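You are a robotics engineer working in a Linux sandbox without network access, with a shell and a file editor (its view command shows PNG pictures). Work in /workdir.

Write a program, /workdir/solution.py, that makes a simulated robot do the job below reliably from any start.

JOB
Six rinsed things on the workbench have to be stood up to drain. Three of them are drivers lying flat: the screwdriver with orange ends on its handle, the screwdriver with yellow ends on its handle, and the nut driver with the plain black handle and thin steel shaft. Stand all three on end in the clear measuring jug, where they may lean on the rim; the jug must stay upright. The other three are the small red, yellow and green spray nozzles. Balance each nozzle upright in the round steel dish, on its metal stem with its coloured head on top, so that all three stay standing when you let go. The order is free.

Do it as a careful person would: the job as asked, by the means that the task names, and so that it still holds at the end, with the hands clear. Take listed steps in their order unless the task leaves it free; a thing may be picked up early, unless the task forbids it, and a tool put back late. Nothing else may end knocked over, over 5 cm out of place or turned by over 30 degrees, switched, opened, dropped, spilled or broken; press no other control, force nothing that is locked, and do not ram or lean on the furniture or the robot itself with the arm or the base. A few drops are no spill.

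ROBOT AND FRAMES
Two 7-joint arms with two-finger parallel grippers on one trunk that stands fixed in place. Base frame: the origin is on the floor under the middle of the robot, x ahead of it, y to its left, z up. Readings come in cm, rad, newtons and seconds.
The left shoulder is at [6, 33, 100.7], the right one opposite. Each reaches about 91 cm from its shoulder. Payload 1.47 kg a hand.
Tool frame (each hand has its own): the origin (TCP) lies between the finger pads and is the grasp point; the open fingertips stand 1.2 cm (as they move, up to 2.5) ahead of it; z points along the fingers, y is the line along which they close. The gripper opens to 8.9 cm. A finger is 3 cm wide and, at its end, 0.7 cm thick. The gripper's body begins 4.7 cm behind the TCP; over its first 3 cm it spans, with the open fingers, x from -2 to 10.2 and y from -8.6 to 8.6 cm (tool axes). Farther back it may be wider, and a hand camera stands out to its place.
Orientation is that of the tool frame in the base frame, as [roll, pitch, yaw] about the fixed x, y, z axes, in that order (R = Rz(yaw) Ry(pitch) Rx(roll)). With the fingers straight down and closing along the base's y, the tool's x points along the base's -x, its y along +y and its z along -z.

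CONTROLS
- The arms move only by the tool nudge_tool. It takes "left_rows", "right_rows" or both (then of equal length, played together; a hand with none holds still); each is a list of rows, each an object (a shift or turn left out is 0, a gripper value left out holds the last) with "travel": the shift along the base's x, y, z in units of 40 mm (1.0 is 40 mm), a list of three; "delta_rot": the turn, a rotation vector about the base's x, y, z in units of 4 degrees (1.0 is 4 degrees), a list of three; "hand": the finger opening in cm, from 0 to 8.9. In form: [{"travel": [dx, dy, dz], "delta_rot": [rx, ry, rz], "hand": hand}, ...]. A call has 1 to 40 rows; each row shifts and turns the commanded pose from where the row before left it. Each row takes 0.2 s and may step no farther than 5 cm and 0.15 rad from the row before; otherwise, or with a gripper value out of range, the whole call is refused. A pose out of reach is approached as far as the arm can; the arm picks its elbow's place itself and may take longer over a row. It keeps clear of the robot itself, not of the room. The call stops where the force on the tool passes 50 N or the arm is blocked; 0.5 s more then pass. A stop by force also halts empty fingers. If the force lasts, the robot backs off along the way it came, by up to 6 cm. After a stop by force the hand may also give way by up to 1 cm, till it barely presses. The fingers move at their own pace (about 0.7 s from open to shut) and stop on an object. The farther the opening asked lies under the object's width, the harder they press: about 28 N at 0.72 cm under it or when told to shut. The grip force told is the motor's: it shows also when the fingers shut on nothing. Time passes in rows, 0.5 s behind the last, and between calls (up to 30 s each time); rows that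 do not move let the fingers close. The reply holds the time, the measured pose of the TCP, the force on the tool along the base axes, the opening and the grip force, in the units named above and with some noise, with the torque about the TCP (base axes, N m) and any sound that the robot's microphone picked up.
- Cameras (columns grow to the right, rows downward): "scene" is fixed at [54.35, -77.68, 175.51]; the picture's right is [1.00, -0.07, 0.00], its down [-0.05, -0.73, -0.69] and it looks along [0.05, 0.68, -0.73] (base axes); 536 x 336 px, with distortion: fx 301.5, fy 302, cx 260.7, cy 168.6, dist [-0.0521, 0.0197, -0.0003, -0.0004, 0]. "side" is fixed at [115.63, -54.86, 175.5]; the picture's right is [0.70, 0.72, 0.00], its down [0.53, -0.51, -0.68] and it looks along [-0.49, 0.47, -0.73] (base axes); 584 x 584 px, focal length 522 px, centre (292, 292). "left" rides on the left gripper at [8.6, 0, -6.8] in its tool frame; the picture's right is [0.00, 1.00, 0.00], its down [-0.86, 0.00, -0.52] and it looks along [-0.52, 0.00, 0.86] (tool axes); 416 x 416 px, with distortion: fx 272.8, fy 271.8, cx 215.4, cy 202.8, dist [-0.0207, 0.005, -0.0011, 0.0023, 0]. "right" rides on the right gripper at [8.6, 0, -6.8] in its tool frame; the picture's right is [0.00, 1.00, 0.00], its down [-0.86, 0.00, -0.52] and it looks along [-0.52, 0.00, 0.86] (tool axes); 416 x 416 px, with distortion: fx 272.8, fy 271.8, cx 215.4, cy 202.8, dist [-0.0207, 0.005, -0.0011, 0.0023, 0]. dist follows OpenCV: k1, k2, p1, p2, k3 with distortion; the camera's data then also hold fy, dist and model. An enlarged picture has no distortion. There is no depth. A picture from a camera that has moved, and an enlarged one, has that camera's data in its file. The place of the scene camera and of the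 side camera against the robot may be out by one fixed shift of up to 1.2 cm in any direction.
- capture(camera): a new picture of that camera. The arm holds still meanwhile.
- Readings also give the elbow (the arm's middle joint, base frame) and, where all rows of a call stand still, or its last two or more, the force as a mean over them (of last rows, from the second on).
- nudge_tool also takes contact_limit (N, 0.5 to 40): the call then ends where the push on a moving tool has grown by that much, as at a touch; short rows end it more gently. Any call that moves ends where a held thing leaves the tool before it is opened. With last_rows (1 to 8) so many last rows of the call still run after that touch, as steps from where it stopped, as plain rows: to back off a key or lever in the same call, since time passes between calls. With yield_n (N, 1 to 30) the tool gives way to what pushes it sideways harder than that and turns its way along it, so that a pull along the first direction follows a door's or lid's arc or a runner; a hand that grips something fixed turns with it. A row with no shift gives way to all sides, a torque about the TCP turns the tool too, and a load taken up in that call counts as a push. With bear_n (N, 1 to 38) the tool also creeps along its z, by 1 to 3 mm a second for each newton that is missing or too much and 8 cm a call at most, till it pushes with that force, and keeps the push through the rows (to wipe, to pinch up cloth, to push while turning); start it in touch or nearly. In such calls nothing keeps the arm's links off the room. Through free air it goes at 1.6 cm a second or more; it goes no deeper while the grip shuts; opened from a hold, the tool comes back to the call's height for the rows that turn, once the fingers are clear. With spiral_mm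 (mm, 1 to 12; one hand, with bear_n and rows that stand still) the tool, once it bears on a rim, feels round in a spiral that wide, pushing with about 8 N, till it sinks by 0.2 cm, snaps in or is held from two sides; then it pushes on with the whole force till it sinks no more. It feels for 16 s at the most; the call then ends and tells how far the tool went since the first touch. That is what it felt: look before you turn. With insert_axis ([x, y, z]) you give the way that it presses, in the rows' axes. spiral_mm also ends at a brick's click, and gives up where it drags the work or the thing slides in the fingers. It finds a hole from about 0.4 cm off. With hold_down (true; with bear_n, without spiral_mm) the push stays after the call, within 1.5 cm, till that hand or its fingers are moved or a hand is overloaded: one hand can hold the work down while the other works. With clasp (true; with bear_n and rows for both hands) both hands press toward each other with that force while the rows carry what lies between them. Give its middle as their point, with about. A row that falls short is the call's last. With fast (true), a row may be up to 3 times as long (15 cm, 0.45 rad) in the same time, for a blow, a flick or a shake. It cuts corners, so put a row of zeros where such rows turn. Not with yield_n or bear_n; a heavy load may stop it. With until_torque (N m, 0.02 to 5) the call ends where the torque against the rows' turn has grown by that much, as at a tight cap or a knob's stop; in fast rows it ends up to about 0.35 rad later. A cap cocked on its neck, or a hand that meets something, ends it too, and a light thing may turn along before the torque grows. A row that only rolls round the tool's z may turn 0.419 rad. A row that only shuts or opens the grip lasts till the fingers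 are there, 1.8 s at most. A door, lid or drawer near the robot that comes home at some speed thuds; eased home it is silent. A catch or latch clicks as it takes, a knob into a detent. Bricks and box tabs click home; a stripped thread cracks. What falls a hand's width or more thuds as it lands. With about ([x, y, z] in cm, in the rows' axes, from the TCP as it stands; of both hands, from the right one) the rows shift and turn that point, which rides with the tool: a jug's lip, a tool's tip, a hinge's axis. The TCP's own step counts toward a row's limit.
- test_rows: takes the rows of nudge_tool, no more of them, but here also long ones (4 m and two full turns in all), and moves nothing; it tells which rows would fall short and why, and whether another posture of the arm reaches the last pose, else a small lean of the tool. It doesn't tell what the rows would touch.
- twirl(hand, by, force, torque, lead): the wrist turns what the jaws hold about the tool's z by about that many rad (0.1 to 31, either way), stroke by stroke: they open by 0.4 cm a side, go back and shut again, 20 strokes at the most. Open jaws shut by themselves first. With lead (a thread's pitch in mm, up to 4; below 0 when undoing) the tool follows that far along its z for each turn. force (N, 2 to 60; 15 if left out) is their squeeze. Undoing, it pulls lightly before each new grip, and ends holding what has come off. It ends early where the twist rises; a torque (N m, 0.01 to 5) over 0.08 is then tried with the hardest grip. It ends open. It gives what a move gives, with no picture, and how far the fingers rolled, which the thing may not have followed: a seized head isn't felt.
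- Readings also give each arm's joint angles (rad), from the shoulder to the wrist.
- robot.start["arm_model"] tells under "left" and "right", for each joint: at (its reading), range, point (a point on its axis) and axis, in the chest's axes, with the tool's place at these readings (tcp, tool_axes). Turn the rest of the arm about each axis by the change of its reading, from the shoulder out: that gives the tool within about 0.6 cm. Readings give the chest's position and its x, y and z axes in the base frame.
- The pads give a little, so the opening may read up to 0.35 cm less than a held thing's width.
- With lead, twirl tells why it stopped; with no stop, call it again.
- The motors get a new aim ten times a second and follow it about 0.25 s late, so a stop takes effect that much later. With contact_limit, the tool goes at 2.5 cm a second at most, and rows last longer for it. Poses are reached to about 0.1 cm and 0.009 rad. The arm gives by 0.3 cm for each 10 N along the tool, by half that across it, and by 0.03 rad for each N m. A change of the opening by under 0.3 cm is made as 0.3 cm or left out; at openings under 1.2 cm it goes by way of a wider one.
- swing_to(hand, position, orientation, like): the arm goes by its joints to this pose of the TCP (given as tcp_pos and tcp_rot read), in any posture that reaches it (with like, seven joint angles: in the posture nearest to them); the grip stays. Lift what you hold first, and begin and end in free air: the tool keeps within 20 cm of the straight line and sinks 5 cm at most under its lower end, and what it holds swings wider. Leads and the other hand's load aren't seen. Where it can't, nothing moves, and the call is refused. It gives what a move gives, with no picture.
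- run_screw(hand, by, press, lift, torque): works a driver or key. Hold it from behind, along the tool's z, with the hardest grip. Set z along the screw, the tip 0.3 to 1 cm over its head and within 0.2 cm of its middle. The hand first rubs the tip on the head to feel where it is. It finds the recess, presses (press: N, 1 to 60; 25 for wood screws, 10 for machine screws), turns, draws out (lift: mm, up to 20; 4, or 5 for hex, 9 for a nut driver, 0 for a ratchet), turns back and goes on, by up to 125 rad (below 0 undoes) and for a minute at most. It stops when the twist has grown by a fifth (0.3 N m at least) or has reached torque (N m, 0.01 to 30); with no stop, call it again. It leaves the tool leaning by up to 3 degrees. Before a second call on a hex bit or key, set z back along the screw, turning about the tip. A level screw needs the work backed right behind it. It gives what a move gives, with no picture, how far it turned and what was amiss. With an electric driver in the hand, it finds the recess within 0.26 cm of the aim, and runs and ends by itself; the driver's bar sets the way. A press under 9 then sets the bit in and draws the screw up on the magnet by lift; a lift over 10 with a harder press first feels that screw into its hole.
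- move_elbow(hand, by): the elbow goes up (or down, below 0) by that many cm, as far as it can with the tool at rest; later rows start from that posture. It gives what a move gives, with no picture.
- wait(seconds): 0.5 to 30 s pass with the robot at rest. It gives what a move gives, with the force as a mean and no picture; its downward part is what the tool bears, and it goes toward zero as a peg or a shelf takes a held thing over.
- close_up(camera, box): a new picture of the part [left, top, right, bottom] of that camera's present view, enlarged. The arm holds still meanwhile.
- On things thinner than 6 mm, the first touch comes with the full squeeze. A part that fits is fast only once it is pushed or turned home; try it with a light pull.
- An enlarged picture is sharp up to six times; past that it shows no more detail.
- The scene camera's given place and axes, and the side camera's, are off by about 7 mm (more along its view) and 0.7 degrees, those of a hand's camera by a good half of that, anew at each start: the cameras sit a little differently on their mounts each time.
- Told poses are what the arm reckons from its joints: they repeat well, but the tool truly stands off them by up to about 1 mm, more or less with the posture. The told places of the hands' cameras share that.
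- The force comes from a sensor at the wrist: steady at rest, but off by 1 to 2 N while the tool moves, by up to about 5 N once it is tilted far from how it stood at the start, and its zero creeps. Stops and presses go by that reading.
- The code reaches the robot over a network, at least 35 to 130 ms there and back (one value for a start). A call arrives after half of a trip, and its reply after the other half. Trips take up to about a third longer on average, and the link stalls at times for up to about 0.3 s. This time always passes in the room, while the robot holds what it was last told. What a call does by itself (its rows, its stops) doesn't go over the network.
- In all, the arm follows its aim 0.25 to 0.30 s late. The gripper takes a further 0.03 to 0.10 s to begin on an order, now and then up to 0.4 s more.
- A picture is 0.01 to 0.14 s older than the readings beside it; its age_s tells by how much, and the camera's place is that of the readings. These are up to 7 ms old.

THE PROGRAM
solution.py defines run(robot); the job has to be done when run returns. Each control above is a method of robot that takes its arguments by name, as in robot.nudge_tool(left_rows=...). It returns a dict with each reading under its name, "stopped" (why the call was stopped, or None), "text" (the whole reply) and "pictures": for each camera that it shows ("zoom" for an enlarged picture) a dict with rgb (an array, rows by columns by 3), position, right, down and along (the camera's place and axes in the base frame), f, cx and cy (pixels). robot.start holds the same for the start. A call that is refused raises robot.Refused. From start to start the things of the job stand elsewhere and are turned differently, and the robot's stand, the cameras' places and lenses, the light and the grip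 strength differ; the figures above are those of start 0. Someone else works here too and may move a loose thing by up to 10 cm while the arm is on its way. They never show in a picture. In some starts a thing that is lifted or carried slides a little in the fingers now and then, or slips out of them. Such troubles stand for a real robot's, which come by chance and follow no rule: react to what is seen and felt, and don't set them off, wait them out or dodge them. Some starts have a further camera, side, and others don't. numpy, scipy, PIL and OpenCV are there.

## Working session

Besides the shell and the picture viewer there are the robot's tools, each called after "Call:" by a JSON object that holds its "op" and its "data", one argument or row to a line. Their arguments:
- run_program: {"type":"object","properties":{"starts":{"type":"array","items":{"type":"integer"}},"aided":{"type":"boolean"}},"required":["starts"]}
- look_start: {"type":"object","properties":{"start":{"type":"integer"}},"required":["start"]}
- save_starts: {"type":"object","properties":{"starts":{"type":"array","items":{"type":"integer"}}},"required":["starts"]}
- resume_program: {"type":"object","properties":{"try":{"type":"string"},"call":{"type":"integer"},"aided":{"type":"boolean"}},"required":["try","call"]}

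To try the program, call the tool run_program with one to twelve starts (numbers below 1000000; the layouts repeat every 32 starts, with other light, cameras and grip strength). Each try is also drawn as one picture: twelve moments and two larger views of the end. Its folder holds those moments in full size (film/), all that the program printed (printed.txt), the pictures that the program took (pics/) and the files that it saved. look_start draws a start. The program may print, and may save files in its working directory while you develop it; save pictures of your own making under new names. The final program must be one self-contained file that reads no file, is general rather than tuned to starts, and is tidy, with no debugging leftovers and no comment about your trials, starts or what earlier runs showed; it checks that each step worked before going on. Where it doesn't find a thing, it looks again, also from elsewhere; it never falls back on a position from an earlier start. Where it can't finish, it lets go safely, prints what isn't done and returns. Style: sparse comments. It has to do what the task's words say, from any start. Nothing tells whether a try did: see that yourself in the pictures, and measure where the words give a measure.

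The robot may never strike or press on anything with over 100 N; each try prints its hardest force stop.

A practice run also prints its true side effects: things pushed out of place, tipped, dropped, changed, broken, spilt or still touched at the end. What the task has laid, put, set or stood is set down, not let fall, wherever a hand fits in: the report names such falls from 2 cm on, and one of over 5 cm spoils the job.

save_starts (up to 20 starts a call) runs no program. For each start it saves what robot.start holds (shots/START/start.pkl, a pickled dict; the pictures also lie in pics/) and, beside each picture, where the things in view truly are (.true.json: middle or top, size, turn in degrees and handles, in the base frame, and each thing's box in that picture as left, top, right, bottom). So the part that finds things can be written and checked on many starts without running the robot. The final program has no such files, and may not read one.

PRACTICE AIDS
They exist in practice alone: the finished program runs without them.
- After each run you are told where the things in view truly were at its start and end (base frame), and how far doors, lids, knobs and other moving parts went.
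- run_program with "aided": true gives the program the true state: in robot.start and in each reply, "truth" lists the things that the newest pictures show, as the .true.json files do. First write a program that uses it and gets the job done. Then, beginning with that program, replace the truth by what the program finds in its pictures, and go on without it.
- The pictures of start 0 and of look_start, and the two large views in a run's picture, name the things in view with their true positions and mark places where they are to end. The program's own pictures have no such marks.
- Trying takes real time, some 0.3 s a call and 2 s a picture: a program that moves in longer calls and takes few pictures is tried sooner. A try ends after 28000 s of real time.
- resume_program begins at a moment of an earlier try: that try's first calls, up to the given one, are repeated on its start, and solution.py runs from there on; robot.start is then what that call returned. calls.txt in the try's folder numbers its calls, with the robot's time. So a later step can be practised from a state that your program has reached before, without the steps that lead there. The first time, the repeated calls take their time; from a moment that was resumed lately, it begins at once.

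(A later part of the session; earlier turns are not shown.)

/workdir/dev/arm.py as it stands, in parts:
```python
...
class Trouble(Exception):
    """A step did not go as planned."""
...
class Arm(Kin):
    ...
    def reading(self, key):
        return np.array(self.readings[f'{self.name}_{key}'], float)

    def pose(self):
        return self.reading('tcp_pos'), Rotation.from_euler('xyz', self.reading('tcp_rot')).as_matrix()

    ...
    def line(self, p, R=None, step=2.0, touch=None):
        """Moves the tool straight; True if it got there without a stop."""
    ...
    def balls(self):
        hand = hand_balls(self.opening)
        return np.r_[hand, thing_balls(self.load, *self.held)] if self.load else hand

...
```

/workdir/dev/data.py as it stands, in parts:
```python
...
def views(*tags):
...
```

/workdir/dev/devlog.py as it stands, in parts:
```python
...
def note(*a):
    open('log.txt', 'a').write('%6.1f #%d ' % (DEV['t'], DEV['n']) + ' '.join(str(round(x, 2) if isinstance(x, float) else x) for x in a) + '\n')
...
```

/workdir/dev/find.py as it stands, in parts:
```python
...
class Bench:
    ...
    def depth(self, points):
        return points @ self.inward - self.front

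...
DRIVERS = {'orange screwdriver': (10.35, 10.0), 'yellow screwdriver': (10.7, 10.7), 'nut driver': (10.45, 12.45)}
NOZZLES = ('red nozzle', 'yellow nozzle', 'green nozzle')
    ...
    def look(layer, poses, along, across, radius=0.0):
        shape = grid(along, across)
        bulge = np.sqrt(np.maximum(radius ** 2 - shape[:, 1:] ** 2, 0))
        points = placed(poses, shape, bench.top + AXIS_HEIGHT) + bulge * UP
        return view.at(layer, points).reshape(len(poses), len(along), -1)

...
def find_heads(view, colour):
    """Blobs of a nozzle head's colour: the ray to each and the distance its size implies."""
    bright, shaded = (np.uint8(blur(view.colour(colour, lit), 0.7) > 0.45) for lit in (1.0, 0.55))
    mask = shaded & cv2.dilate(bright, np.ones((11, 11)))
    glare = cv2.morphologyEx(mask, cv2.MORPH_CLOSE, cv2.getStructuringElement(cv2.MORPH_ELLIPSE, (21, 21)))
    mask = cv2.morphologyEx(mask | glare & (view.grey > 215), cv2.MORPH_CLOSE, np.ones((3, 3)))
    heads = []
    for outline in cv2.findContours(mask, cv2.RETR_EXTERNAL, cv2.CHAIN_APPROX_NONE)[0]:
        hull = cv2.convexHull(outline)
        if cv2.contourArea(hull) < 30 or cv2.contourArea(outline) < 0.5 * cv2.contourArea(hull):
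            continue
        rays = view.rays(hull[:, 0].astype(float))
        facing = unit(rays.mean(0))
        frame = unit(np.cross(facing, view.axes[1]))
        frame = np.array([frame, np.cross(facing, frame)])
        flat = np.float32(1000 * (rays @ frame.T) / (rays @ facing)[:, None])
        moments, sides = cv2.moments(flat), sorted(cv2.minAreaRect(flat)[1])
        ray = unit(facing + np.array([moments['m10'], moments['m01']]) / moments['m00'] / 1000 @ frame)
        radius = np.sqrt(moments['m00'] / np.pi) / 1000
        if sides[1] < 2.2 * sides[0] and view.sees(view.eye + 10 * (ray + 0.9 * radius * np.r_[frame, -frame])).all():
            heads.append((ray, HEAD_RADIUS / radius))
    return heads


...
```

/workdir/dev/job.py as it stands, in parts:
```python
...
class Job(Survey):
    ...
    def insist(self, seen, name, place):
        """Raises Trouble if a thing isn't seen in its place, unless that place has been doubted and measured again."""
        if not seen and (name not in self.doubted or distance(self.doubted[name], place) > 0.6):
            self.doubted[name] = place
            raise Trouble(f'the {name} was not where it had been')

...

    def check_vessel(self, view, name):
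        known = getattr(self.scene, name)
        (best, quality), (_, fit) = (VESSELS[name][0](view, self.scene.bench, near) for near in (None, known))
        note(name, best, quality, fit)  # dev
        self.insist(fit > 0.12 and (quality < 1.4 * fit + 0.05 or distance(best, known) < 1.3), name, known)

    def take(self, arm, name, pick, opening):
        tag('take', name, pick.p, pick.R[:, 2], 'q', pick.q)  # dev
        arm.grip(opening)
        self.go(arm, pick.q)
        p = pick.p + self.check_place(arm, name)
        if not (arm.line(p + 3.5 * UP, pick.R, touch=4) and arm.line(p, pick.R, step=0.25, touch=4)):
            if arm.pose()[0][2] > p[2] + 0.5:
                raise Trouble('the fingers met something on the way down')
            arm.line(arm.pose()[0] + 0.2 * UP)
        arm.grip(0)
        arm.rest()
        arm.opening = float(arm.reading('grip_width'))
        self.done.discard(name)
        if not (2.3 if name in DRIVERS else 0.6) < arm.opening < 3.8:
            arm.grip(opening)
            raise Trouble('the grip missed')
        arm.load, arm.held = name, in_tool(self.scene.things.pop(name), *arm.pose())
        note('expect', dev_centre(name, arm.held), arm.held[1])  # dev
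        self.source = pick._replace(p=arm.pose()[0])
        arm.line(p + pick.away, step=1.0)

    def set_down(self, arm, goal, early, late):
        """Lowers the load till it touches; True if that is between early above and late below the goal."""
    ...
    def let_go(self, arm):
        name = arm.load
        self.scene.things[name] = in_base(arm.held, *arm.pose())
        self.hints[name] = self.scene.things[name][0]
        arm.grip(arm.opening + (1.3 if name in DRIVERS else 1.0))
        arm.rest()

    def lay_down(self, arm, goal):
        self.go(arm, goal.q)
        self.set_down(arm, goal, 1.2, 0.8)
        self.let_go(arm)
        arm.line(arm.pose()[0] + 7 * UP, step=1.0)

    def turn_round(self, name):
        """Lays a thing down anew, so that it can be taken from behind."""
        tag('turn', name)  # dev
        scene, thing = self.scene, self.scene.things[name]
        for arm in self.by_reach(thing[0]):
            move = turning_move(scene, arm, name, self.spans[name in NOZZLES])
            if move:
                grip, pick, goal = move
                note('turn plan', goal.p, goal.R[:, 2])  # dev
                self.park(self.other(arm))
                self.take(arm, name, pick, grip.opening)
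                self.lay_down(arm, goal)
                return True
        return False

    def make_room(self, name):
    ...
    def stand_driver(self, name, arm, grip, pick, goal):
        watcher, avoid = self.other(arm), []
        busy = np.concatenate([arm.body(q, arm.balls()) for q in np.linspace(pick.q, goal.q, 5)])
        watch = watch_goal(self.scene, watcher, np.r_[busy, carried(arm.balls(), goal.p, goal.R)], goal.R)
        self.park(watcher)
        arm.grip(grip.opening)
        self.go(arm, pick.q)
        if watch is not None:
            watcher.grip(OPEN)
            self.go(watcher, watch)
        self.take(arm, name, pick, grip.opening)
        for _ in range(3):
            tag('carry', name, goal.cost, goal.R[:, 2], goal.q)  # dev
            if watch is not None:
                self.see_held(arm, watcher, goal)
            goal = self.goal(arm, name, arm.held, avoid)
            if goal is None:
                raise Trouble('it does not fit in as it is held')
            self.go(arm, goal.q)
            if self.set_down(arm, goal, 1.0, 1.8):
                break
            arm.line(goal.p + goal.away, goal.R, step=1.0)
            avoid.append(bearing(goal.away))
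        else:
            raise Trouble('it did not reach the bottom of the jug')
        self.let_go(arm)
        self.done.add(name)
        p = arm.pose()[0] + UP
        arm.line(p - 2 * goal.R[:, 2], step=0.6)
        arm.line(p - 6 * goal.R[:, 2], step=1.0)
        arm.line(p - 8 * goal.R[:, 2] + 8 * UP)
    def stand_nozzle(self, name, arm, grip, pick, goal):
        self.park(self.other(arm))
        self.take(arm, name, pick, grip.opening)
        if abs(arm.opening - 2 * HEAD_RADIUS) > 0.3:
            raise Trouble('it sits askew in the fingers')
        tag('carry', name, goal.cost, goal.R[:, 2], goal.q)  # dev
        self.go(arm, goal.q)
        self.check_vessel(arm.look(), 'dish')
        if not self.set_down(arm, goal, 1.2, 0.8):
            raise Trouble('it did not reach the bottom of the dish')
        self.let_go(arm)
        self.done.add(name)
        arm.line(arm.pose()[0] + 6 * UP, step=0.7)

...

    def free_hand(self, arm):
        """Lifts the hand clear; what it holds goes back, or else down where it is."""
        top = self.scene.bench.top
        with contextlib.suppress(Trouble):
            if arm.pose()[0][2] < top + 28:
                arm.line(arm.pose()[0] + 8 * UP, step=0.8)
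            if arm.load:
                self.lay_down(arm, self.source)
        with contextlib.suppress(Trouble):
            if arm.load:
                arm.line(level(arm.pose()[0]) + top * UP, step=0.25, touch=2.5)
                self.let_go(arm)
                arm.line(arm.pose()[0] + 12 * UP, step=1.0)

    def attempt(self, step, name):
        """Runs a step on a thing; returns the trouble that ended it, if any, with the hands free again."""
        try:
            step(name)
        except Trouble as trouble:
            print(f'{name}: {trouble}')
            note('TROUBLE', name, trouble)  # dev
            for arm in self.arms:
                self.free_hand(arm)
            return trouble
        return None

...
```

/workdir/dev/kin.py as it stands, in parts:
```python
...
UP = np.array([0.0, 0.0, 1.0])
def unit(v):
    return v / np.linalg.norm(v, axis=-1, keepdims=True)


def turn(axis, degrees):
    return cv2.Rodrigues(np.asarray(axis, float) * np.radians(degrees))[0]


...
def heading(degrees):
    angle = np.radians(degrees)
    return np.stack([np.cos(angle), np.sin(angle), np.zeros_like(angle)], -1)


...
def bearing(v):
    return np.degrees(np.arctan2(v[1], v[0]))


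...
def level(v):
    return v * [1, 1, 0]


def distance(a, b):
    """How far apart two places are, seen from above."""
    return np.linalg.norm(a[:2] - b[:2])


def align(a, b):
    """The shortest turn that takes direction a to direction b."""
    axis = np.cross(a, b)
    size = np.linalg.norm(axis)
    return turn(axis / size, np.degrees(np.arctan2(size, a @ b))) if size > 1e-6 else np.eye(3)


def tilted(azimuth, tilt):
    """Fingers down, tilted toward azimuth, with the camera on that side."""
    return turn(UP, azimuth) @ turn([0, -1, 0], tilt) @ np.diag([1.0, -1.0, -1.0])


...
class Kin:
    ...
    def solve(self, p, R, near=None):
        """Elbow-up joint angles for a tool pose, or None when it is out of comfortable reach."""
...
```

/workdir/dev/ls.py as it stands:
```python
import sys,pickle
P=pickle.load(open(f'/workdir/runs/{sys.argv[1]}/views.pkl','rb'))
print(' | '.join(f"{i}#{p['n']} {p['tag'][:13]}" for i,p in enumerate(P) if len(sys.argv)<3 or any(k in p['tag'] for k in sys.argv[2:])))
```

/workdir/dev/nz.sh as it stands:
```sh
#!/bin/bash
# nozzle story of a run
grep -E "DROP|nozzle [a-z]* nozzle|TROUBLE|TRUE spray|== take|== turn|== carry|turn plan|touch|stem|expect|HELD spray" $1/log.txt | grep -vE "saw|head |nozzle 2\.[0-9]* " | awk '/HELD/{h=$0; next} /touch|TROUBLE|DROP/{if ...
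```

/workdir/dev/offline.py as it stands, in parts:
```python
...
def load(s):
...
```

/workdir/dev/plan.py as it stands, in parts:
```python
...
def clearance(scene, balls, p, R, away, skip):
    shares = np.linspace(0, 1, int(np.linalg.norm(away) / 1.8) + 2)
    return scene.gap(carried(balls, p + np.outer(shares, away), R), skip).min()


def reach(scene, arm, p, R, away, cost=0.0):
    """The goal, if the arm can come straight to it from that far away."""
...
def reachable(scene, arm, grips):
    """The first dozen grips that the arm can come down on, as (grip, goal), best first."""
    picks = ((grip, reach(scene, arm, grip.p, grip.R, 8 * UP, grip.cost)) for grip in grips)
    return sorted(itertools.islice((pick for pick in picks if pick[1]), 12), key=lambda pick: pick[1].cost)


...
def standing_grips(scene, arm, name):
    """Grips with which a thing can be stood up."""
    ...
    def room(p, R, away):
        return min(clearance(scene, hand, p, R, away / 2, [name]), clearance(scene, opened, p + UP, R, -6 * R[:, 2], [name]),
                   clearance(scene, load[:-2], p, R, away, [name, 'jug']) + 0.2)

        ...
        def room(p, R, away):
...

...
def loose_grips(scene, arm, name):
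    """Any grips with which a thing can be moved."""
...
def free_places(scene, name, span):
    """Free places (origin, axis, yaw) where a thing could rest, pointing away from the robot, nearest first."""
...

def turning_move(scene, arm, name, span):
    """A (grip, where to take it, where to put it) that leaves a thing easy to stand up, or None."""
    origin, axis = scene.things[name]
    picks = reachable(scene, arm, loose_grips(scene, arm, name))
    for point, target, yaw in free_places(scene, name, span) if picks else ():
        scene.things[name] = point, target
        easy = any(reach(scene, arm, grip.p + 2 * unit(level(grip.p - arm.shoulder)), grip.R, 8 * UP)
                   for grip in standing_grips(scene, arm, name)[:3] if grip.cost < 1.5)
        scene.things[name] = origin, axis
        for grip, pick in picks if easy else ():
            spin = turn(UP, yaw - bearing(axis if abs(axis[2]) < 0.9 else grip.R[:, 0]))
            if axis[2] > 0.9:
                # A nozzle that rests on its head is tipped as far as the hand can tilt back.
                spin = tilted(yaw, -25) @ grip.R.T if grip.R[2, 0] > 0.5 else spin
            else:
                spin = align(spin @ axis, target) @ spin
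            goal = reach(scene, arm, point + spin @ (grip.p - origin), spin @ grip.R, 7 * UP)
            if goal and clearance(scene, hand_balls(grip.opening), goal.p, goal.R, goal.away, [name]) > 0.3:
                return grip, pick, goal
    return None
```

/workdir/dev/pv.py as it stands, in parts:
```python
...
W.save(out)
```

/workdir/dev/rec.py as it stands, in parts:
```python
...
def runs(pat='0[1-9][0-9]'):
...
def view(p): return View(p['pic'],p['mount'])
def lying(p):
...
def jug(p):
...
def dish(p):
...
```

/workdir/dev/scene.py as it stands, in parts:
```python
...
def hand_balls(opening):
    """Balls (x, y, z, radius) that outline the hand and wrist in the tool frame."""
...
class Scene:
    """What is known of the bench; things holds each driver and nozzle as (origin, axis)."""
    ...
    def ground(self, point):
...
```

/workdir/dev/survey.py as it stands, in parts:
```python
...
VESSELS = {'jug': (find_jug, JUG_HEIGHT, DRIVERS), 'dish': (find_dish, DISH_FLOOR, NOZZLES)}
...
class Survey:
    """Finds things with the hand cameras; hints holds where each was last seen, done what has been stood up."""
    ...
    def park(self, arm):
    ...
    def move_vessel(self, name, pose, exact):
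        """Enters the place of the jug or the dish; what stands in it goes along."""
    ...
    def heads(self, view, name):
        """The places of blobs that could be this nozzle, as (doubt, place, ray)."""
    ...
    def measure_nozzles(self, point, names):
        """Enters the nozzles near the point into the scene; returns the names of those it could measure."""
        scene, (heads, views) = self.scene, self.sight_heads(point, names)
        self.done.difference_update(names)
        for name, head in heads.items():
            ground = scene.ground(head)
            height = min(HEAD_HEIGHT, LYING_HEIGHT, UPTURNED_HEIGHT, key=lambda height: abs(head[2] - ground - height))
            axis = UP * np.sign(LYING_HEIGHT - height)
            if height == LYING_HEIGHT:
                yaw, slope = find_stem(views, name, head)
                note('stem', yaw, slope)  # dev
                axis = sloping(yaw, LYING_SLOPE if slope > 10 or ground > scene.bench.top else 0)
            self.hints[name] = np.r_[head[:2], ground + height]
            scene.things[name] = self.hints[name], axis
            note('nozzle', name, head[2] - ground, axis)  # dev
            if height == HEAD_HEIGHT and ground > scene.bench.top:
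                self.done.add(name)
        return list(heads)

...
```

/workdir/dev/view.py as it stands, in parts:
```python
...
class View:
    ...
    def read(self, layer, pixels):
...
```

```bash
cd /workdir; for s in 34 35 36 41; do echo "## $s"; dev/nz.sh runs/017_start$s; done; grep -B6 -A1 "TRUE measuring jug" runs/017_start35/log.txt | cut -c1-130 | tail -22
```

```text
## 34
#1 TRUE spray [ 24.2 -76.1 87.5] 58.0 0; TRUE spray [ 15.1 -78.1 87.5] 158.0 0; TRUE spray [ 28.9 -55.1 87.5] -109.0 0; == take red [ 24. -75.76 89.31] [ 0.15 -0.35 -0.93]; TRUE spray [ 24.2 -76.1 87.6] 58.0 1; expect [-0.4 0. 1.84] [-0.38 -0. 0.93]; HELD spray [-0.3 0.09 1.78] tilt 20
DROP red; TRUE spray [ 23.7 -75.3 86.9] 51.0 73; stem -55.5 19.0; red 1.15 [ 0.54 -0.79 -0.29]; == take red [ 22.96 -74.31 89.15] [ 0.27 -0.39 -0.88]; TRUE spray [ 23.9 -75.2 86.9] 51.0 73; TRUE spray [ 23.8 -75.2 86.9] 51.0 73; expect [0.04 0. 2.7 ] [-0.71 0. 0.71]; == carry red 1.82 [-0.2 -0.68 -0.71] [-0.2 0. -0.04 2.18 -0.87 1.18 2.06]; HELD spray [ 0.22 -0.01 2.54] tilt 0; touch True [ 0.02 -0.04 -0.11]; TRUE spray [ 44.4 -60.2 88.9] -151.0 0; == take yellow [ 15.04 -77.71 89.31] [ 0.07 -0.37 -0.93]; TRUE spray [ 15.1 -78.1 87.6] 158.0 1; expect [-0.33 0. 1.86] [-0.38 -0. 0.93]; HELD spray [-0.28 0.01 1.8 ] tilt 20
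DROP yellow; TRUE spray [ 12. -77.1 86.9] -9.0 73; stem -113.12 32.67; yellow 1.23 [-0.38 -0.88 -0.29]; == take yellow [ 12.4 -76.09 89.13] [-0.16 -0.37 -0.91]; TRUE spray [ 12.2 -77.1 86.9] -8.0 74; expect [-0.04 -0. 2.55] [-0.76 -0. 0.65]; == carry yellow 1.82 [ 0.55 0.52 -0.66] [-0.92 0.05 0.05 2.16 0.93 1.21 -2.11]; HELD spray [0.13 0.01 2.28] tilt 1; touch True [-0.01 -0. -0.19]; TRUE spray [ 48.3 -55.3 88.9] -4.0 0; == take green [ 28.56 -55.29 89.31] [ 0.3 0.22 -0.93]; TRUE spray [ 29. -55.1 87.6] -109.0 1; TRUE spray [ 28.9 -55.1 87.6] -109.0 1; expect [-0.37 0. 1.77] [-0.37 0. 0.93]; HELD spray [-0.31 -0.04 1.73] tilt 20
DROP green; TRUE spray [ 47.8 -61.3 88.3] 108.0 73; stem -29.75 12.58; green 1.2 [ 0.83 -0.47 -0.29]; == take green [ 46.85 -60.71 90.53] [ 0.35 -0.2 -0.91]; TRUE spray [ 47.9 -61.1 88.3] 108.0 73; expect [-0.02 -0. 2.59] [-0.75 -0. 0.66]; == carry green 1.71 [ 0.17 -0.73 -0.66] [-0.26 -0.08 -0.07 2.34 -1.2 0.76 1.88]; HELD spray [ 0.52 -0.02 2.36] tilt 0; touch True [ 0.07 -0.01 -0.44]; TRUE spray [ 49.9 -61.3 88.9] -92.0 0;
## 35
#1 TRUE spray [ 81.9 -13.4 87.5] -67.0 0; TRUE spray [ 65.2 -45. 87.5] -25.0 0; TRUE spray [ 59.3 -55.3 87.5] 79.0 0; == take red [ 81.14 -13.53 89.34] [ 0.62 0.16 -0.77]; TRUE spray [ 81.9 -13.4 87.6] -66.0 2; expect [-0.6 -0. 1.93] [-0.64 -0. 0.77]; HELD spray [-0.49 0.05 1.89] tilt 20
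DROP red; TRUE spray [ 75.6 -16.6 86.9] 10.0 73; TRUE spray [ 75.6 -16.5 86.9] 8.0 73; stem -129.62 21.0; red 1.17 [-0.61 -0.74 -0.29]; == turn red; turn plan [ 70. -18.38 88.94] [-0.09 0.11 -0.99]; == take red [ 75.9 -15.9 88.94] [ 0.11 0.09 -0.99]; TRUE spray [ 75.5 -16.5 86.9] 5.0 73; expect [-0.91 0. 2.09] [-0.99 0. 0.16]; HELD spray [-0.71 -0.06 2. ] tilt 73; touch True [0.07 0.04 0.04]; TRUE spray [ 70.3 -18.7 86.9] 86.0 73; stem -51.87 18.75; red 1.13 [ 0.59 -0.75 -0.29]; == take red [ 69.45 -17.68 89.17] [ 0.29 -0.37 -0.88]; TRUE spray [ 70.2 -18.8 86.9] 86.0 73; expect [0.06 0. 2.6 ] [-0.71 0. 0.71]; == carry red 1.88 [ 0.14 0.69 -0.71] [-0.27 0.33 0.1 1.77 0.83 1.18 -1.94]; HELD spray [ 0.04 -0.01 2.52] tilt 1; touch True [ 0.01 -0.05 -0.03]; TRUE spray [ 63.6 -26.7 88.9] 63.0 0; == take yellow [ 64.77 -44.88 89.34] [ 0.37 -0.07 -0.93]; TRUE spray [ 65.2 -45. 87.6] -25.0 1; expect [-0.39 0. 1.87] [-0.37 0. 0.93]; HELD spray [-0.31 0.04 1.89] tilt 20
DROP yellow; TRUE spray [ 64.2 -44.6 86.9] -54.0 73; stem -5.62 39.5; yellow 1.09 [ 0.95 -0.09 -0.29]; == take yellow [ 63.06 -44.35 89.15] [ 0.4 -0.04 -0.91]; TRUE spray [ 64.3 -44.5 86.9] -50.0 74; expect [-0.06 0. 2.56] [-0.76 -0. 0.65]; == carry yellow 1.74 [ 0.24 -0.72 -0.66] [ 0.41 0.37 -0.11 1.74 -0.89 1.2 1.98]; HELD spray [-0.13 0.04 2.43] tilt 2; touch True [ 0.04 -0. 0.09]; TRUE spray [ 64.8 -32.8 88.9] 93.0 0; == take green [ 58.89 -55.1 89.34] [ 0.35 -0.14 -0.93]; TRUE spray [ 59.3 -55.3 87.6] 79.0 2; expect [-0.36 0. 1.84] [-0.38 0. 0.93]; HELD spray [-0.26 0.02 1.82] tilt 20
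DROP green; TRUE spray [ 61.2 -28.5 88.5] 69.0 90; stem 159.63 0.33; green 1.15 [-0.9 0.33 -0.29]; == turn green; == turn red; turn plan [ 63.92 -45.53 89.34] [-0.07 0.37 -0.93]; == take red [ 63.29 -26.84 90.74] [ 0.26 0.27 -0.93]; TRUE spray [ 63.5 -26.5 89. ] 63.0 2; expect [-0.37 -0. 1.81] [-0.37 -0. 0.93]; HELD spray [-0.29 -0.03 1.74] tilt 2; touch True [-0.03 0.06 -0.02]; TRUE spray [ 63.8 -45.1 87.5] 117.0 0; stem 159.88 1.0; green 0.88 [-0.9 0.33 -0.29]; == take green [ 62.36 -28.8 90.57] [-0.44 0.16 -0.88]; TRUE spray [ 61.2 -28.4 88.5] 69.0 90; expect [0.02 0. 2.66] [-0.7 0. 0.71]; == carry green 1.97 [ 0.39 -0.59 -0.71] [ 0.4 0.37 -0.13 1.75 -0.89 0.98 1.77]; HELD spray [ 0.14 -0.01 2.43] tilt 14; touch True [-0.01 -0.03 -0.16]; TRUE spray [ 68.6 -31.5 88.3] 31.0 74; stem 115.5 12.83; green 1.49 [-0.41 0.86 -0.29]; stem 117.63 7.0; green 1.38 [-0.44 0.85 -0.29]; == turn green; == turn yellow; turn plan [ 69.92 -42.52 89.34] [-0.07 0.37 -0.93]; == take yellow [ 64.43 -32.6 90.74] [ 0.35 -0.13 -0.93]; TRUE spray [ 64.8 -32.8 89. ] 93.0 1; expect [-0.32 0. 1.84] [-0.37 0. 0.93]; HELD spray [-0.17 0.07 1.79] tilt 1; touch True [-0.01 -0.1 -0.02]; TRUE spray [ 69.9 -42.1 87.5] -147.0 0; stem 115.5 6.08; green 1.4 [-0.41 0.86 -0.29]; == turn green; turn plan [ 70.07 -50.03 88.94] [-0.02 -0.14 -0.99]; == take green [ 68.01 -31.38 90.34] [ 0.1 -0.1 -0.99]; TRUE spray [ 68.5 -31.6 88.3] 33.0 74; expect [0.04 0. 2.06] [0.98 0. 0.18]; HELD spray [0.08 0.22 1.96] tilt 73; touch True [-0.05 -0.04 -0.09]; TRUE spray [ 70.2 -50.3 86.9] -22.0 74; stem 64.25 27.0; green 1.19 [ 0.42 0.86 -0.29]; == take green [ 69.58 -51.34 89.17] [ 0.2 0.42 -0.88]; expect [0.03 0. 2.61] [-0.71 0. 0.71]; == carry green 1.88 [ 0.14 0.69 -0.71] [-0.27 0.33 0.1 1.77 0.83 1.18 -1.94]; HELD spray [0.15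 0.01 2.54] tilt 1; touch True [ 0. -0. -0.09]; TRUE spray [ 63.6 -26.6 88.9] -177.0 0; == take red [ 63.34 -45.02 89.34] [ 0.37 -0.08 -0.93]; TRUE spray [ 63.8 -45.1 87.6] 117.0 1; expect [-0.39 0. 1.79] [-0.38 -0. 0.93]; == carry red 0.42 [ 0.25 0.28 -0.93] [-0.13 0.21 0.06 1.87 0.39 0.86 -1.15]; HELD spray [-0.2 0. 1.76] tilt 1; touch True [ 0.06 0.02 -0.03]; TRUE spray [ 64.4 -32. 88.9] 177.0 0; == take yellow [ 69.47 -41.82 89.34] [ 0.33 -0.18 -0.93]; TRUE spray [ 69.9 -42.1 87.6] -147.0 0; expect [-0.38 -0. 1.79] [-0.37 -0. 0.93]; == carry yellow 0.0 [ 0.37 0.02 -0.93] [ 0.06 0.25 0. 1.86 -0. 0.65 0. ]; HELD spray [-0.27 -0.05 1.74] tilt 1; touch True [ 0.01 0.02 -0.03]; TRUE spray [ 68.4 -29.3 88.9] -116.0 0;
## 36
#1 TRUE spray [ 62.8 -40.3 87.5] -3.0 0; TRUE spray [ 69.9 -24.5 87.5] 169.0 0; TRUE spray [ 73.5 -42.4 87.5] 168.0 0; == take red [ 62.28 -40.25 89.46] [ 0.37 -0.05 -0.93]; TRUE spray [ 62.8 -40.3 87.6] -3.0 1; expect [-0.29 0. 1.93] [-0.37 0. 0.93]; HELD spray [-0.19 0.06 2.04] tilt 20
DROP red; TRUE spray [ 58.9 -39.9 87.5] 156.0 180; red 0.39 [0. 0. 1.]; == turn red; turn plan [ 61.75 -38.42 89.02] [-0.42 0. -0.91]; == take red [ 58.04 -39.33 90.13] [ 0.61 -0.47 -0.64]; TRUE spray [ 58.9 -39.8 87.6] 156.0 179; TRUE spray [ 58.9 -39.9 87.6] 156.0 179; expect [-1.46 0. 2.31] [ 0.77 0. -0.64]; HELD spray [-1.28 0.01 2.41] tilt 105; touch True [ 0.03 -0.08 0.02]; TRUE spray [ 59.8 -38.6 87.1] -90.0 90; stem -0.63 -1.83; red 1.04 [ 1. -0.01 0. ]; == turn red; turn plan [ 58.84 -38.36 89.06] [-0.16 -0.02 -0.99]; == take red [ 58.43 -38.5 89.06] [ 0.14 -0.03 -0.99]; expect [0.91 0. 1.94] [ 0.99 -0. 0.14]; HELD spray [ 1.05 -0.07 2.1 ] tilt 74; touch True [ 0.04 -0.07 0.07]; TRUE spray [ 59.6 -38.6 86.9] -45.0 73; stem -3.0 20.08; red 1.02 [ 0.95 -0.05 -0.29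]; == take red [ 58.3 -38.48 89.29] [ 0.47 -0.02 -0.88]; TRUE spray [ 59.7 -38.5 86.9] -45.0 73; expect [0.03 0. 2.76] [-0.71 -0. 0.71]; == carry red 1.95 [-0.02 0.71 -0.71] [-0.04 0.68 0.16 1.26 0.72 1.25 -1.76]; HELD spray [ 0.14 -0.01 2.66] tilt 0; touch True [ 0.01 -0.01 -0.12]; TRUE spray [ 70.1 -10.8 88.9] -104.0 0; == take yellow [ 69.35 -24.89 89.49] [ 0.35 0.38 -0.86]; TRUE spray [ 69.8 -24.5 87.6] 169.0 1; expect [-0.6 0. 1.98] [-0.52 0. 0.86]; HELD spray [-0.65 0.04 2.01] tilt 20
DROP yellow; TRUE spray [ 69.1 -24.9 86.9] 159.0 73; stem 55.5 36.17; yellow 1.11 [ 0.54 0.79 -0.29]; == take yellow [ 68.28 -25.79 89.27] [ 0.23 0.34 -0.91]; TRUE spray [ 69. -24.9 86.9] 160.0 73; expect [0.05 0. 2.56] [-0.75 0. 0.66]; == carry yellow 1.8 [ 0.39 -0.64 -0.66] [ 0.63 0.72 -0.18 1.22 -0.78 1.26 1.79]; HELD spray [0.03 0.07 2.65] tilt 1; touch True [ 0.01 0.04 -0.02]; TRUE spray [ 72.7 -16.9 88.9] -104.0 0; == take green [ 72.79 -42.3 89.49] [ 0.51 -0.07 -0.86]; TRUE spray [ 73.5 -42.5 87.6] 168.0 1; expect [-0.57 -0. 1.94] [-0.52 -0. 0.85]; HELD spray [-0.57 0.1 2.02] tilt 20
DROP green; TRUE spray [ 71.2 -13. 88.9] 31.0 180; TROUBLE green the green was not found; TROUBLE green the green was not found; TROUBLE green the green was not found; TROUBLE green the green was not found; TROUBLE green the green was not found; TROUBLE green the green was not found;
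## 41
#1 TRUE spray [55.1 -9.9 87.5] 86.0 0; TRUE spray [ 59.2 -45.3 87.5] 147.0 0; TRUE spray [ 56.1 -39.6 87.5] 117.0 0; == take red [ 54.83 -10.12 89.48] [ 0.34 0.16 -0.93]; TRUE spray [55.1 -9.9 87.6] 86.0 1; expect [-0.33 0. 1.76] [-0.38 0. 0.93]; HELD spray [-0.44 0.06 1.85] tilt 20
DROP red; TRUE spray [35.5 -4.6 14.8] -83.0 9; TRUE spray [29.1 -3.6 0.9] 178.0 73; TROUBLE red the red was not found; TROUBLE red the red was not found; TROUBLE red the red was not found; == take yellow [ 58.89 -45.26 89.48] [ 0.36 -0.08 -0.93]; TRUE spray [ 58.4 -53.7 87. ] 158.0 71; TRUE spray [ 58.5 -53.8 86.9] 156.0 73; TROUBLE yellow the grip missed; stem 85.5 33.92; yellow 1.1 [ 0.08 0.95 -0.29]; == take yellow [ 58.43 -55.04 89.31] [ 0.04 0.47 -0.88]; TRUE spray [ 58.6 -53.8 86.9] 160.0 75; TRUE spray [ 58.6 -53.8 87. ] 160.0 75; expect [-0.09 0. 2.6 ] [-0.71 0. 0.71]; == carry yellow 1.88 [ 0.07 0.7 -0.71] [-0.17 0.35 0.1 1.73 0.83 1.19 -1.93]; HELD spray [-0.12 0.04 2.53] tilt 3; touch True [ 0.01 0.05 -0.03]; TRUE spray [ 63.2 -20.4 88.9] -50.0 0; == take green [ 55.78 -39.61 89.48] [ 0.37 -0.05 -0.93]; TRUE spray [ 56.1 -39.7 87.6] 117.0 1; expect [-0.34 0. 1.82] [-0.37 0. 0.93]; HELD spray [-0.55 0.05 1.89] tilt 20
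DROP green; TRUE spray [ 64. -26.1 88.3] 168.0 74; stem 72.88 9.5; green 1.18 [ 0.28 0.91 -0.29]; == take green [ 63.75 -27.08 90.69] [ 0.12 0.39 -0.91]; TRUE spray [ 64.1 -26.1 88.3] 168.0 74; expect [-0.03 0. 2.52] [-0.75 0. 0.66]; == carry green 1.92 [ 0.31 -0.69 -0.66] [ 0.52 0.39 -0.11 1.71 -0.89 1.21 1.97]; TRUE spray [ 65.5 -26.5 88.9] -140.0 0; HELD spray [ 0.05 -0.04 2.58] tilt 1; TROUBLE green it slipped out of the fingers; TROUBLE red the red was not found; TROUBLE red the red was not found; TROUBLE red the red was not found;
   0.0 #0 == prepare
   5.7 #1   l nudge [ 44.03  37.02 126.02] w 8.87 g 0.1 F [-0.2 -0.3 -0.5] T [ 7. -6.  3.]  
   5.7 #1    TRUE cross screwdriver [70.  24.  87.5] 0.0 0
   5.7 #1    TRUE measuring jug [75.3  3.9 93.2] 23.0 0
   5.7 #1    TRUE flat screwdriver [70.  30.  87.5] 0.0 0
--
  40.7 #26 saw {'ora': ([70.0, 23.8, -0.0], 0.88), 'yel': ([69.8, 29.6, -1.1], 0.89), 'nut': ([69.5, 45.3, 289.6], 1.19), 'jug': (
  40.7 #26 saw red nozzle [ 81.65 -13.46  89.12] 2
  40.7 #26 saw yellow nozzle [ 65.19 -45.03  89.12] 7
  40.7 #26 saw green nozzle [ 59.52 -55.19  89.12] 2
  40.7 #26 route 1 1.2
  64.6 #27   r nudge [ 73.43  -7.68 105.  ] w 8.87 g 0.1 F [1.  0.7 0. ] T [-9.  9. -4.]  
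  64.6 #27    TRUE measuring jug [70.8 11.4 93.2] 24.0 0
  64.6 #27    off 0.16 [ 0.45  0.53 -0.05  1.26 -0.21  0.9   0.5 ]
```

```bash
cd /workdir; ls -d runs/*start35; for d in runs/0*; do [ -f $d/log.txt ] && python - $d <<'EOF'
import sys,re,numpy as np
d=sys.argv[1]; last={}; prev=''; tag=''
for l in open(d+'/log.txt'):
    if '==' in l: tag=l.split('==')[1][:28].strip()
    m=re.search(r'TRUE (measuring jug|steel parts dish) \[([^\]]*)\]',l)
    if m:
        c=np.array(m[2].split(),float)
        if m[1] in last and np.linalg.norm(c-last[m[1]])>1.5: print(d,l[:12],m[1],last[m[1]],c,tag,prev[12:60])
        last[m[1]]=c
    if ' nudge ' in l or ' swing ' in l: prev=l
EOF
done; python dev/ls.py 017_start36 | awk '/locate green/' | sed -n 3,6p | cut -c1-60
```

```text
runs/010_start35
runs/017_start35
runs/017_start35   64.6 #27   measuring jug [75.3  3.9 93.2] [70.8 11.4 93.2] prepare  r nudge [ 73.43  -7.68 105.  ] w 8.87 g 0.1 F [
```

```bash
cd /workdir; tail -3 runs/010_start35/printed.txt; grep -E "==|TRUE (meas|spray|nut|flat|cross)|TROUBLE" runs/010_start35/log.txt | cut -c1-80 | head -40; grep -A4 "#26 route" runs/017_start35/log.txt | cut -c1-120; sed -n '/#27/,/#31/p' runs/017_start35/calls.txt | head -0; sed -n 25,30p runs/017_start35/calls.txt | cut -c1-200; python - <<'EOF'
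import pickle
P=pickle.load(open('/workdir/runs/017_start36/views.pkl','rb'))
print([i for i,p in enumerate(P) if p['tag']=='locate green nozzle'][:8])
EOF
```

```text
  40.7 #26 route 1 1.2
  64.6 #27   r nudge [ 73.43  -7.68 105.  ] w 8.87 g 0.1 F [1.  0.7 0. ] T [-9.  9. -4.]  
  64.6 #27    TRUE measuring jug [70.8 11.4 93.2] 24.0 0
  64.6 #27    off 0.16 [ 0.45  0.53 -0.05  1.26 -0.21  0.9   0.5 ]
  65.7 #29 route 1 0.9
25 40.7 s wait
26 40.8 s capture
27 64.6 s nudge_tool
28 65.7 s wait
29 65.8 s capture
30 67.5 s nudge_tool
[48, 49, 54, 55, 56, 57, 58, 59]grep: runs/010_start35/log.txt: No such file or directory
```

```bash
cd /workdir; ls runs/010_start35; ls -d runs/* | tr '\n' ' ' | sed 's/runs\///g; s/_start/:/g'; python dev/pv.py /tmp/a.png 4 416 017_start36:54,55,56,57; grep -E "head green" runs/017_start36/log.txt | tail -3
```

```text
calls.txt
data.pkl
film
film.png
full.txt
pics
printed.txt
solution.py
003:0 004:0 005:5 006:5 007:5 008:5 009:6 010:32 010:33 010:34 010:35 010:36 010:37 010:38 010:39 011:40 011:41 011:42 011:43 011:44 011:45 011:46 011:47 011:48 011:49 011:50 011:51 012:52 013:52 014:52 015:66 015:70 015:74 015:76 015:78 015:81 015:86 015:88 016:33 016:34 016:36 016:39 017:34 017:35 017:36 017:41   65.4 #33 head green nozzle [ 73.31 -42.35  88.52] 0.03
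 421.8 #233 head green nozzle [ 73.32 -42.37  88.56] 0.03
```

View /tmp/a.png

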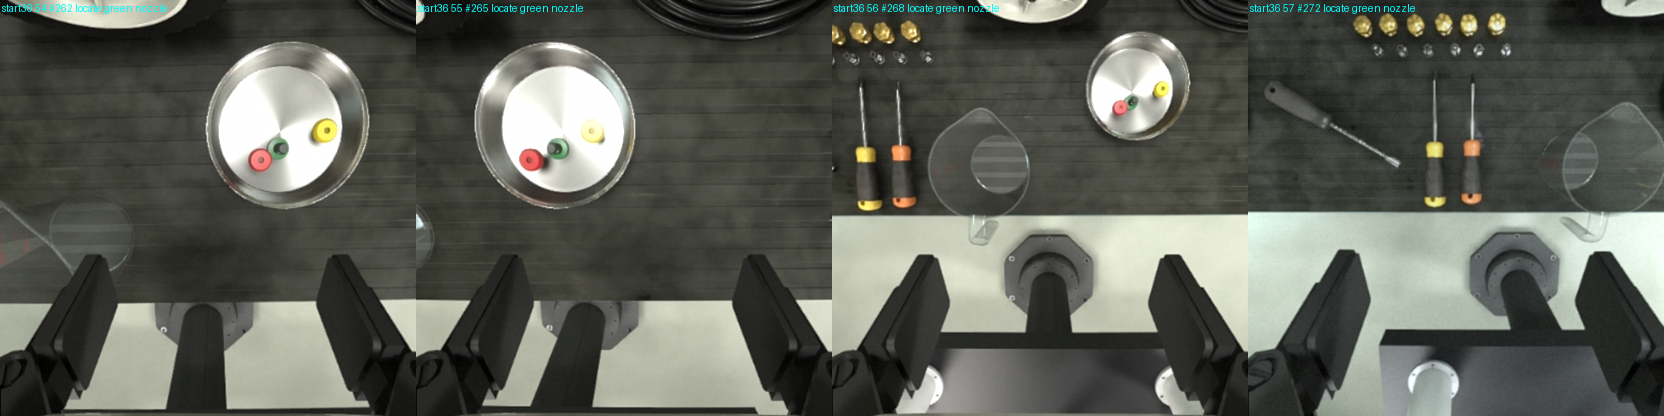

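```bash
cd /workdir/dev; python - <<'EOF'
def sub(path, a, b):
    s = open(path).read()
    assert s.count(a) == 1, (path, a)
    open(path, 'w').write(s.replace(a, b))
def between(path, a, b, new):
    s = open(path).read()
    i = s.index(a); j = s.index(b, i) if b else len(s)
    open(path, 'w').write(s[:i] + new + s[j:])
sub('find.py', '< 0.5 * cv2.contourArea(hull)', '< 0.3 * cv2.contourArea(hull)')
sub('survey.py', 'LYING_SLOPE if slope > 10 or ground > scene.bench.top else 0', 'LYING_SLOPE * (slope > (3 if ground > scene.bench.top else 10))')
between('plan.py', 'def turning_move(', None, '''def turning_move(scene, arm, name, span):
    """A (grip, where to take it, where to put it) that leaves a thing easy to stand up, or None."""
    origin, axis = scene.things[name]

    def spins(R, target, yaw):
        spin = turn(UP, yaw - bearing(axis if abs(axis[2]) < 0.9 else R[:, 0]))
        if axis[2] > 0.9:
            # A nozzle that rests on its head is tipped as far as the hand can tilt back.
            return [tilted(yaw, -25) @ R.T if R[2, 0] > 0.5 else spin]
        return [align(spin @ axis, target) @ spin] + [spin] * int(scene.ground(origin) > scene.bench.top)

    picks = reachable(scene, arm, loose_grips(scene, arm, name))
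    for point, target, yaw in free_places(scene, name, span)[:150] if picks else ():
        scene.things[name] = point, target
        easy = any(reach(scene, arm, grip.p + 2 * unit(level(grip.p - arm.shoulder)), grip.R, 8 * UP)
                   for grip in standing_grips(scene, arm, name)[:3] if grip.cost < 1.5)
        scene.things[name] = origin, axis
        for grip, pick in picks if easy else ():
            for spin in spins(grip.R, target, yaw):
                p, R = point + spin @ (grip.p - origin), spin @ grip.R
                if clearance(scene, hand_balls(grip.opening), p, R, 7 * UP, [name]) > 0.3:
                    if goal := reach(scene, arm, p, R, 7 * UP):
                        return grip, pick, goal
    return None
''')
between('job.py', '    def check_vessel(', '    def take(', '''    def check_vessel(self, view, name):
        """Raises Trouble if the picture shows the jug or the dish in a new place."""
        known = getattr(self.scene, name)
        (best, quality), (_, fit) = (VESSELS[name][0](view, self.scene.bench, near) for near in (None, known))
        note(name, best, quality, fit)  # dev
        try:
            self.insist(quality < max(0.25, 1.4 * fit + 0.05) or not 1.3 < distance(best, known) < 13, name, known)
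        except Trouble:
            self.move_vessel(name, best, True)
            raise

''')
sub('job.py', '''        arm.line(p + pick.away, step=1.0)
''', '''
    def lift(self, arm):
        """Raises the load, away from the bench's edge where there is room."""
        bench, (p, R) = self.scene.bench, arm.pose()
        away = 8 * UP + np.clip(9 - bench.depth(p), 0, 5) * bench.inward
        roomy = clearance(self.scene, arm.balls(), p + away / 6, R, away * 5 / 6, ()) > 1
        arm.line(p + (away if roomy and arm.solve(p + away, R, arm.reading('joint angles')) is not None else 8 * UP), step=1.0)
''')
sub('job.py', '''                self.take(arm, name, pick, grip.opening)
''', '''                self.take(arm, name, pick, grip.opening)
                self.lift(arm)
''')
sub('job.py', '''        self.take(arm, name, pick, grip.opening)
        for _ in range(3):
''', '''        self.take(arm, name, pick, grip.opening)
        check_jug()
        self.lift(arm)
        for _ in range(3):
''')
sub('job.py', '''            if self.set_down(arm, goal, 1.0, 1.8):
                break
''', '''            if self.set_down(arm, goal, 1.0, 1.8):
                check_jug()
                break
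''')
sub('job.py', '''        self.park(watcher)
        arm.grip(grip.opening)
''', '''
        def check_jug():
            if watch is not None:
                self.check_vessel(watcher.look(), 'jug')

        self.park(watcher)
        arm.grip(grip.opening)
''')
sub('job.py', '''            raise Trouble('it sits askew in the fingers')
''', '''            raise Trouble('it sits askew in the fingers')
        self.lift(arm)
''')
between('job.py', '    def free_hand(', '    def attempt(', '''    def free_hand(self, arm):
        """Lifts the hand clear; what it holds goes back, or else down where it is."""
        top, (p, R) = self.scene.bench.top, arm.pose()
        with contextlib.suppress(Trouble):
            if arm.load and distance(p, self.source.p) + abs(p[2] - self.source.p[2]) < 0.5:
                self.let_go(arm)
            if p[2] < top + 28:
                arm.line(p + (20 if arm.load in DRIVERS and R[2] @ arm.held[1] < -0.7 else 8) * UP, step=0.8)
            if arm.load:
                self.lay_down(arm, self.source)
        with contextlib.suppress(Trouble):
            if arm.load:
                arm.line(level(arm.pose()[0]) + top * UP, step=0.25, touch=2.5)
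                self.let_go(arm)
                arm.line(arm.pose()[0] + 12 * UP, step=1.0)

''')
EOF
cat > /tmp/t_fp.py <<'EOF'
import sys; sys.path.insert(0,'/workdir/dev')
from rec import *
import survey, types
n=0
for name,P,bench in runs():
    S=survey.Survey.__new__(survey.Survey); S.scene=survey.Scene(bench); fp=[]
    for i,p in enumerate(P[:70]):
        if not p['tag'].startswith(('prepare','locate','inspect')) or i<4: continue
        v=view(p); d=dish(p); S.scene.dish=d; n+=1
        L=lying(p); S.scene.things={k:(np.r_[x[:2],87.55],heading(x[2])) for k,x in L.items()}
        T=[np.array(t['centre']) for t in p['truth'] if t['name']=='spray nozzle' or t['name']=='flat screwdriver' and t['centre'][2]>90]
        for c in NOZZLES:
            for doubt,place,r in S.heads(v,c):
                if not T or min(np.linalg.norm(np.cross(t-v.eye,r)) for t in T)>2: fp.append((i,c[0],round(float(doubt),1),round(float(bench.depth(place))),round(float(distance(place,jug(p)))) if jug(p) is not None else None))
    print(name,len(fp),fp[:5])
print(n)
EOF
python /tmp/t_fp.py; python - <<'EOF'
import sys; sys.path.insert(0,'/workdir/dev')
from rec import *
P=pickle.load(open('/workdir/runs/017_start36/views.pkl','rb'))
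for i in (54,55,56): v=view(P[i]); print([(k/np.linalg.norm(v.eye-[71.2,-13,88]), v.eye+r*(87.9-v.eye[2])/r[2]) for r,k in find_heads(v,'green')])
EOF
```

```text
014_start52 14 [(4, 'y', 1.3, 28, 17), (5, 'y', 1.2, 28, 32), (5, 'y', 1.2, 28, 25), (5, 'y', 1.2, 29, 29), (5, 'y', 1.3, 28, 17)]
015_start66 15 [(4, 'y', 1.2, 28, 18), (5, 'y', 1.2, 28, 34), (5, 'y', 1.3, 28, 21), (5, 'y', 1.2, 28, 24), (5, 'y', 1.2, 28, 27)]
015_start70 16 [(4, 'y', 1.3, 28, 22), (5, 'y', 1.2, 29, 36), (5, 'y', 1.2, 28, 24), (5, 'y', 1.2, 29, 26), (5, 'y', 1.2, 29, 30)]
015_start74 13 [(4, 'y', 1.3, 28, 17), (5, 'y', 1.3, 28, 32), (5, 'y', 1.3, 29, 25), (5, 'y', 1.2, 29, 29), (6, 'y', 1.3, 28, 26)]
015_start76 17 [(4, 'y', 1.2, 28, 17), (5, 'y', 1.2, 28, 36), (5, 'y', 1.3, 28, 17), (5, 'y', 1.2, 28, 28), (5, 'y', 1.2, 28, 32)]
015_start78 19 [(4, 'y', 1.2, 28, 20), (5, 'y', 1.2, 28, 36), (5, 'y', 1.2, 28, 29), (5, 'y', 1.2, 28, 32), (5, 'y', 1.3, 28, 20)]
015_start81 14 [(4, 'y', 1.3, 28, 23), (5, 'y', 1.2, 29, 38), (5, 'y', 1.2, 29, 31), (5, 'y', 1.2, 29, 35), (5, 'y', 1.3, 29, 24)]
015_start86 16 [(4, 'y', 1.3, 28, 22), (5, 'y', 1.2, 28, 35), (5, 'y', 1.2, 28, 29), (5, 'y', 1.3, 28, 22), (5, 'y', 1.2, 29, 32)]
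015_start88 12 [(4, 'y', 1.2, 28, 15), (5, 'y', 1.2, 28, 33), (5, 'y', 1.2, 28, 26), (5, 'y', 1.3, 28, 16), (5, 'y', 1.2, 28, 30)]
016_start33 7 [(4, 'y', 1.2, 28, 21), (4, 'y', 1.2, 28, 29), (5, 'y', 1.2, 28, 35), (5, 'y', 1.3, 28, 21), (5, 'y', 1.2, 28, 29)]
016_start34 11 [(4, 'y', 1.2, 28, 17), (5, 'y', 1.2, 28, 34), (5, 'y', 1.2, 28, 21), (5, 'y', 1.2, 28, 27), (5, 'y', 1.2, 28, 30)]
016_start36 12 [(4, 'y', 1.2, 28, 23), (5, 'y', 1.2, 28, 37), (5, 'y', 1.2, 28, 31), (5, 'y', 1.3, 29, 23), (5, 'y', 1.2, 29, 34)]
016_start39 12 [(4, 'y', 1.2, 28, 22), (5, 'y', 1.3, 29, 23), (5, 'y', 1.2, 29, 38), (5, 'y', 1.2, 28, 31), (5, 'y', 1.2, 29, 34)]
017_start34 11 [(4, 'y', 1.2, 28, 17), (5, 'y', 1.2, 28, 34), (5, 'y', 1.2, 28, 21), (5, 'y', 1.2, 28, 27), (5, 'y', 1.2, 28, 31)]
017_start35 5 [(4, 'y', 1.2, 28, 21), (5, 'y', 1.2, 28, 38), (5, 'y', 1.2, 28, 31), (5, 'y', 1.2, 29, 35), (6, 'y', 1.3, 28, 32)]
017_start36 20 [(4, 'y', 1.2, 28, 23), (5, 'y', 1.2, 28, 37), (5, 'y', 1.2, 28, 31), (5, 'y', 1.3, 29, 23), (5, 'y', 1.2, 29, 34)]
017_start41 52 [(4, 'y', 1.2, 28, 20), (5, 'y', 1.2, 28, 35), (5, 'y', 1.2, 28, 29), (5, 'y', 1.2, 28, 20), (5, 'y', 1.2, 28, 32)]
731
[(np.float64(1.8812466148210811), array([ 70.48, -13.02,  87.9 ])), (np.float64(3.05650538869761), array([ 71.73, -13.26,  87.9 ]))]
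[(np.float64(1.1747267268609678), array([ 70.84, -13.01,  87.9 ]))]
[(np.float64(2.2911877093600137), array([ 70.45, -13.41,  87.9 ]))]
```

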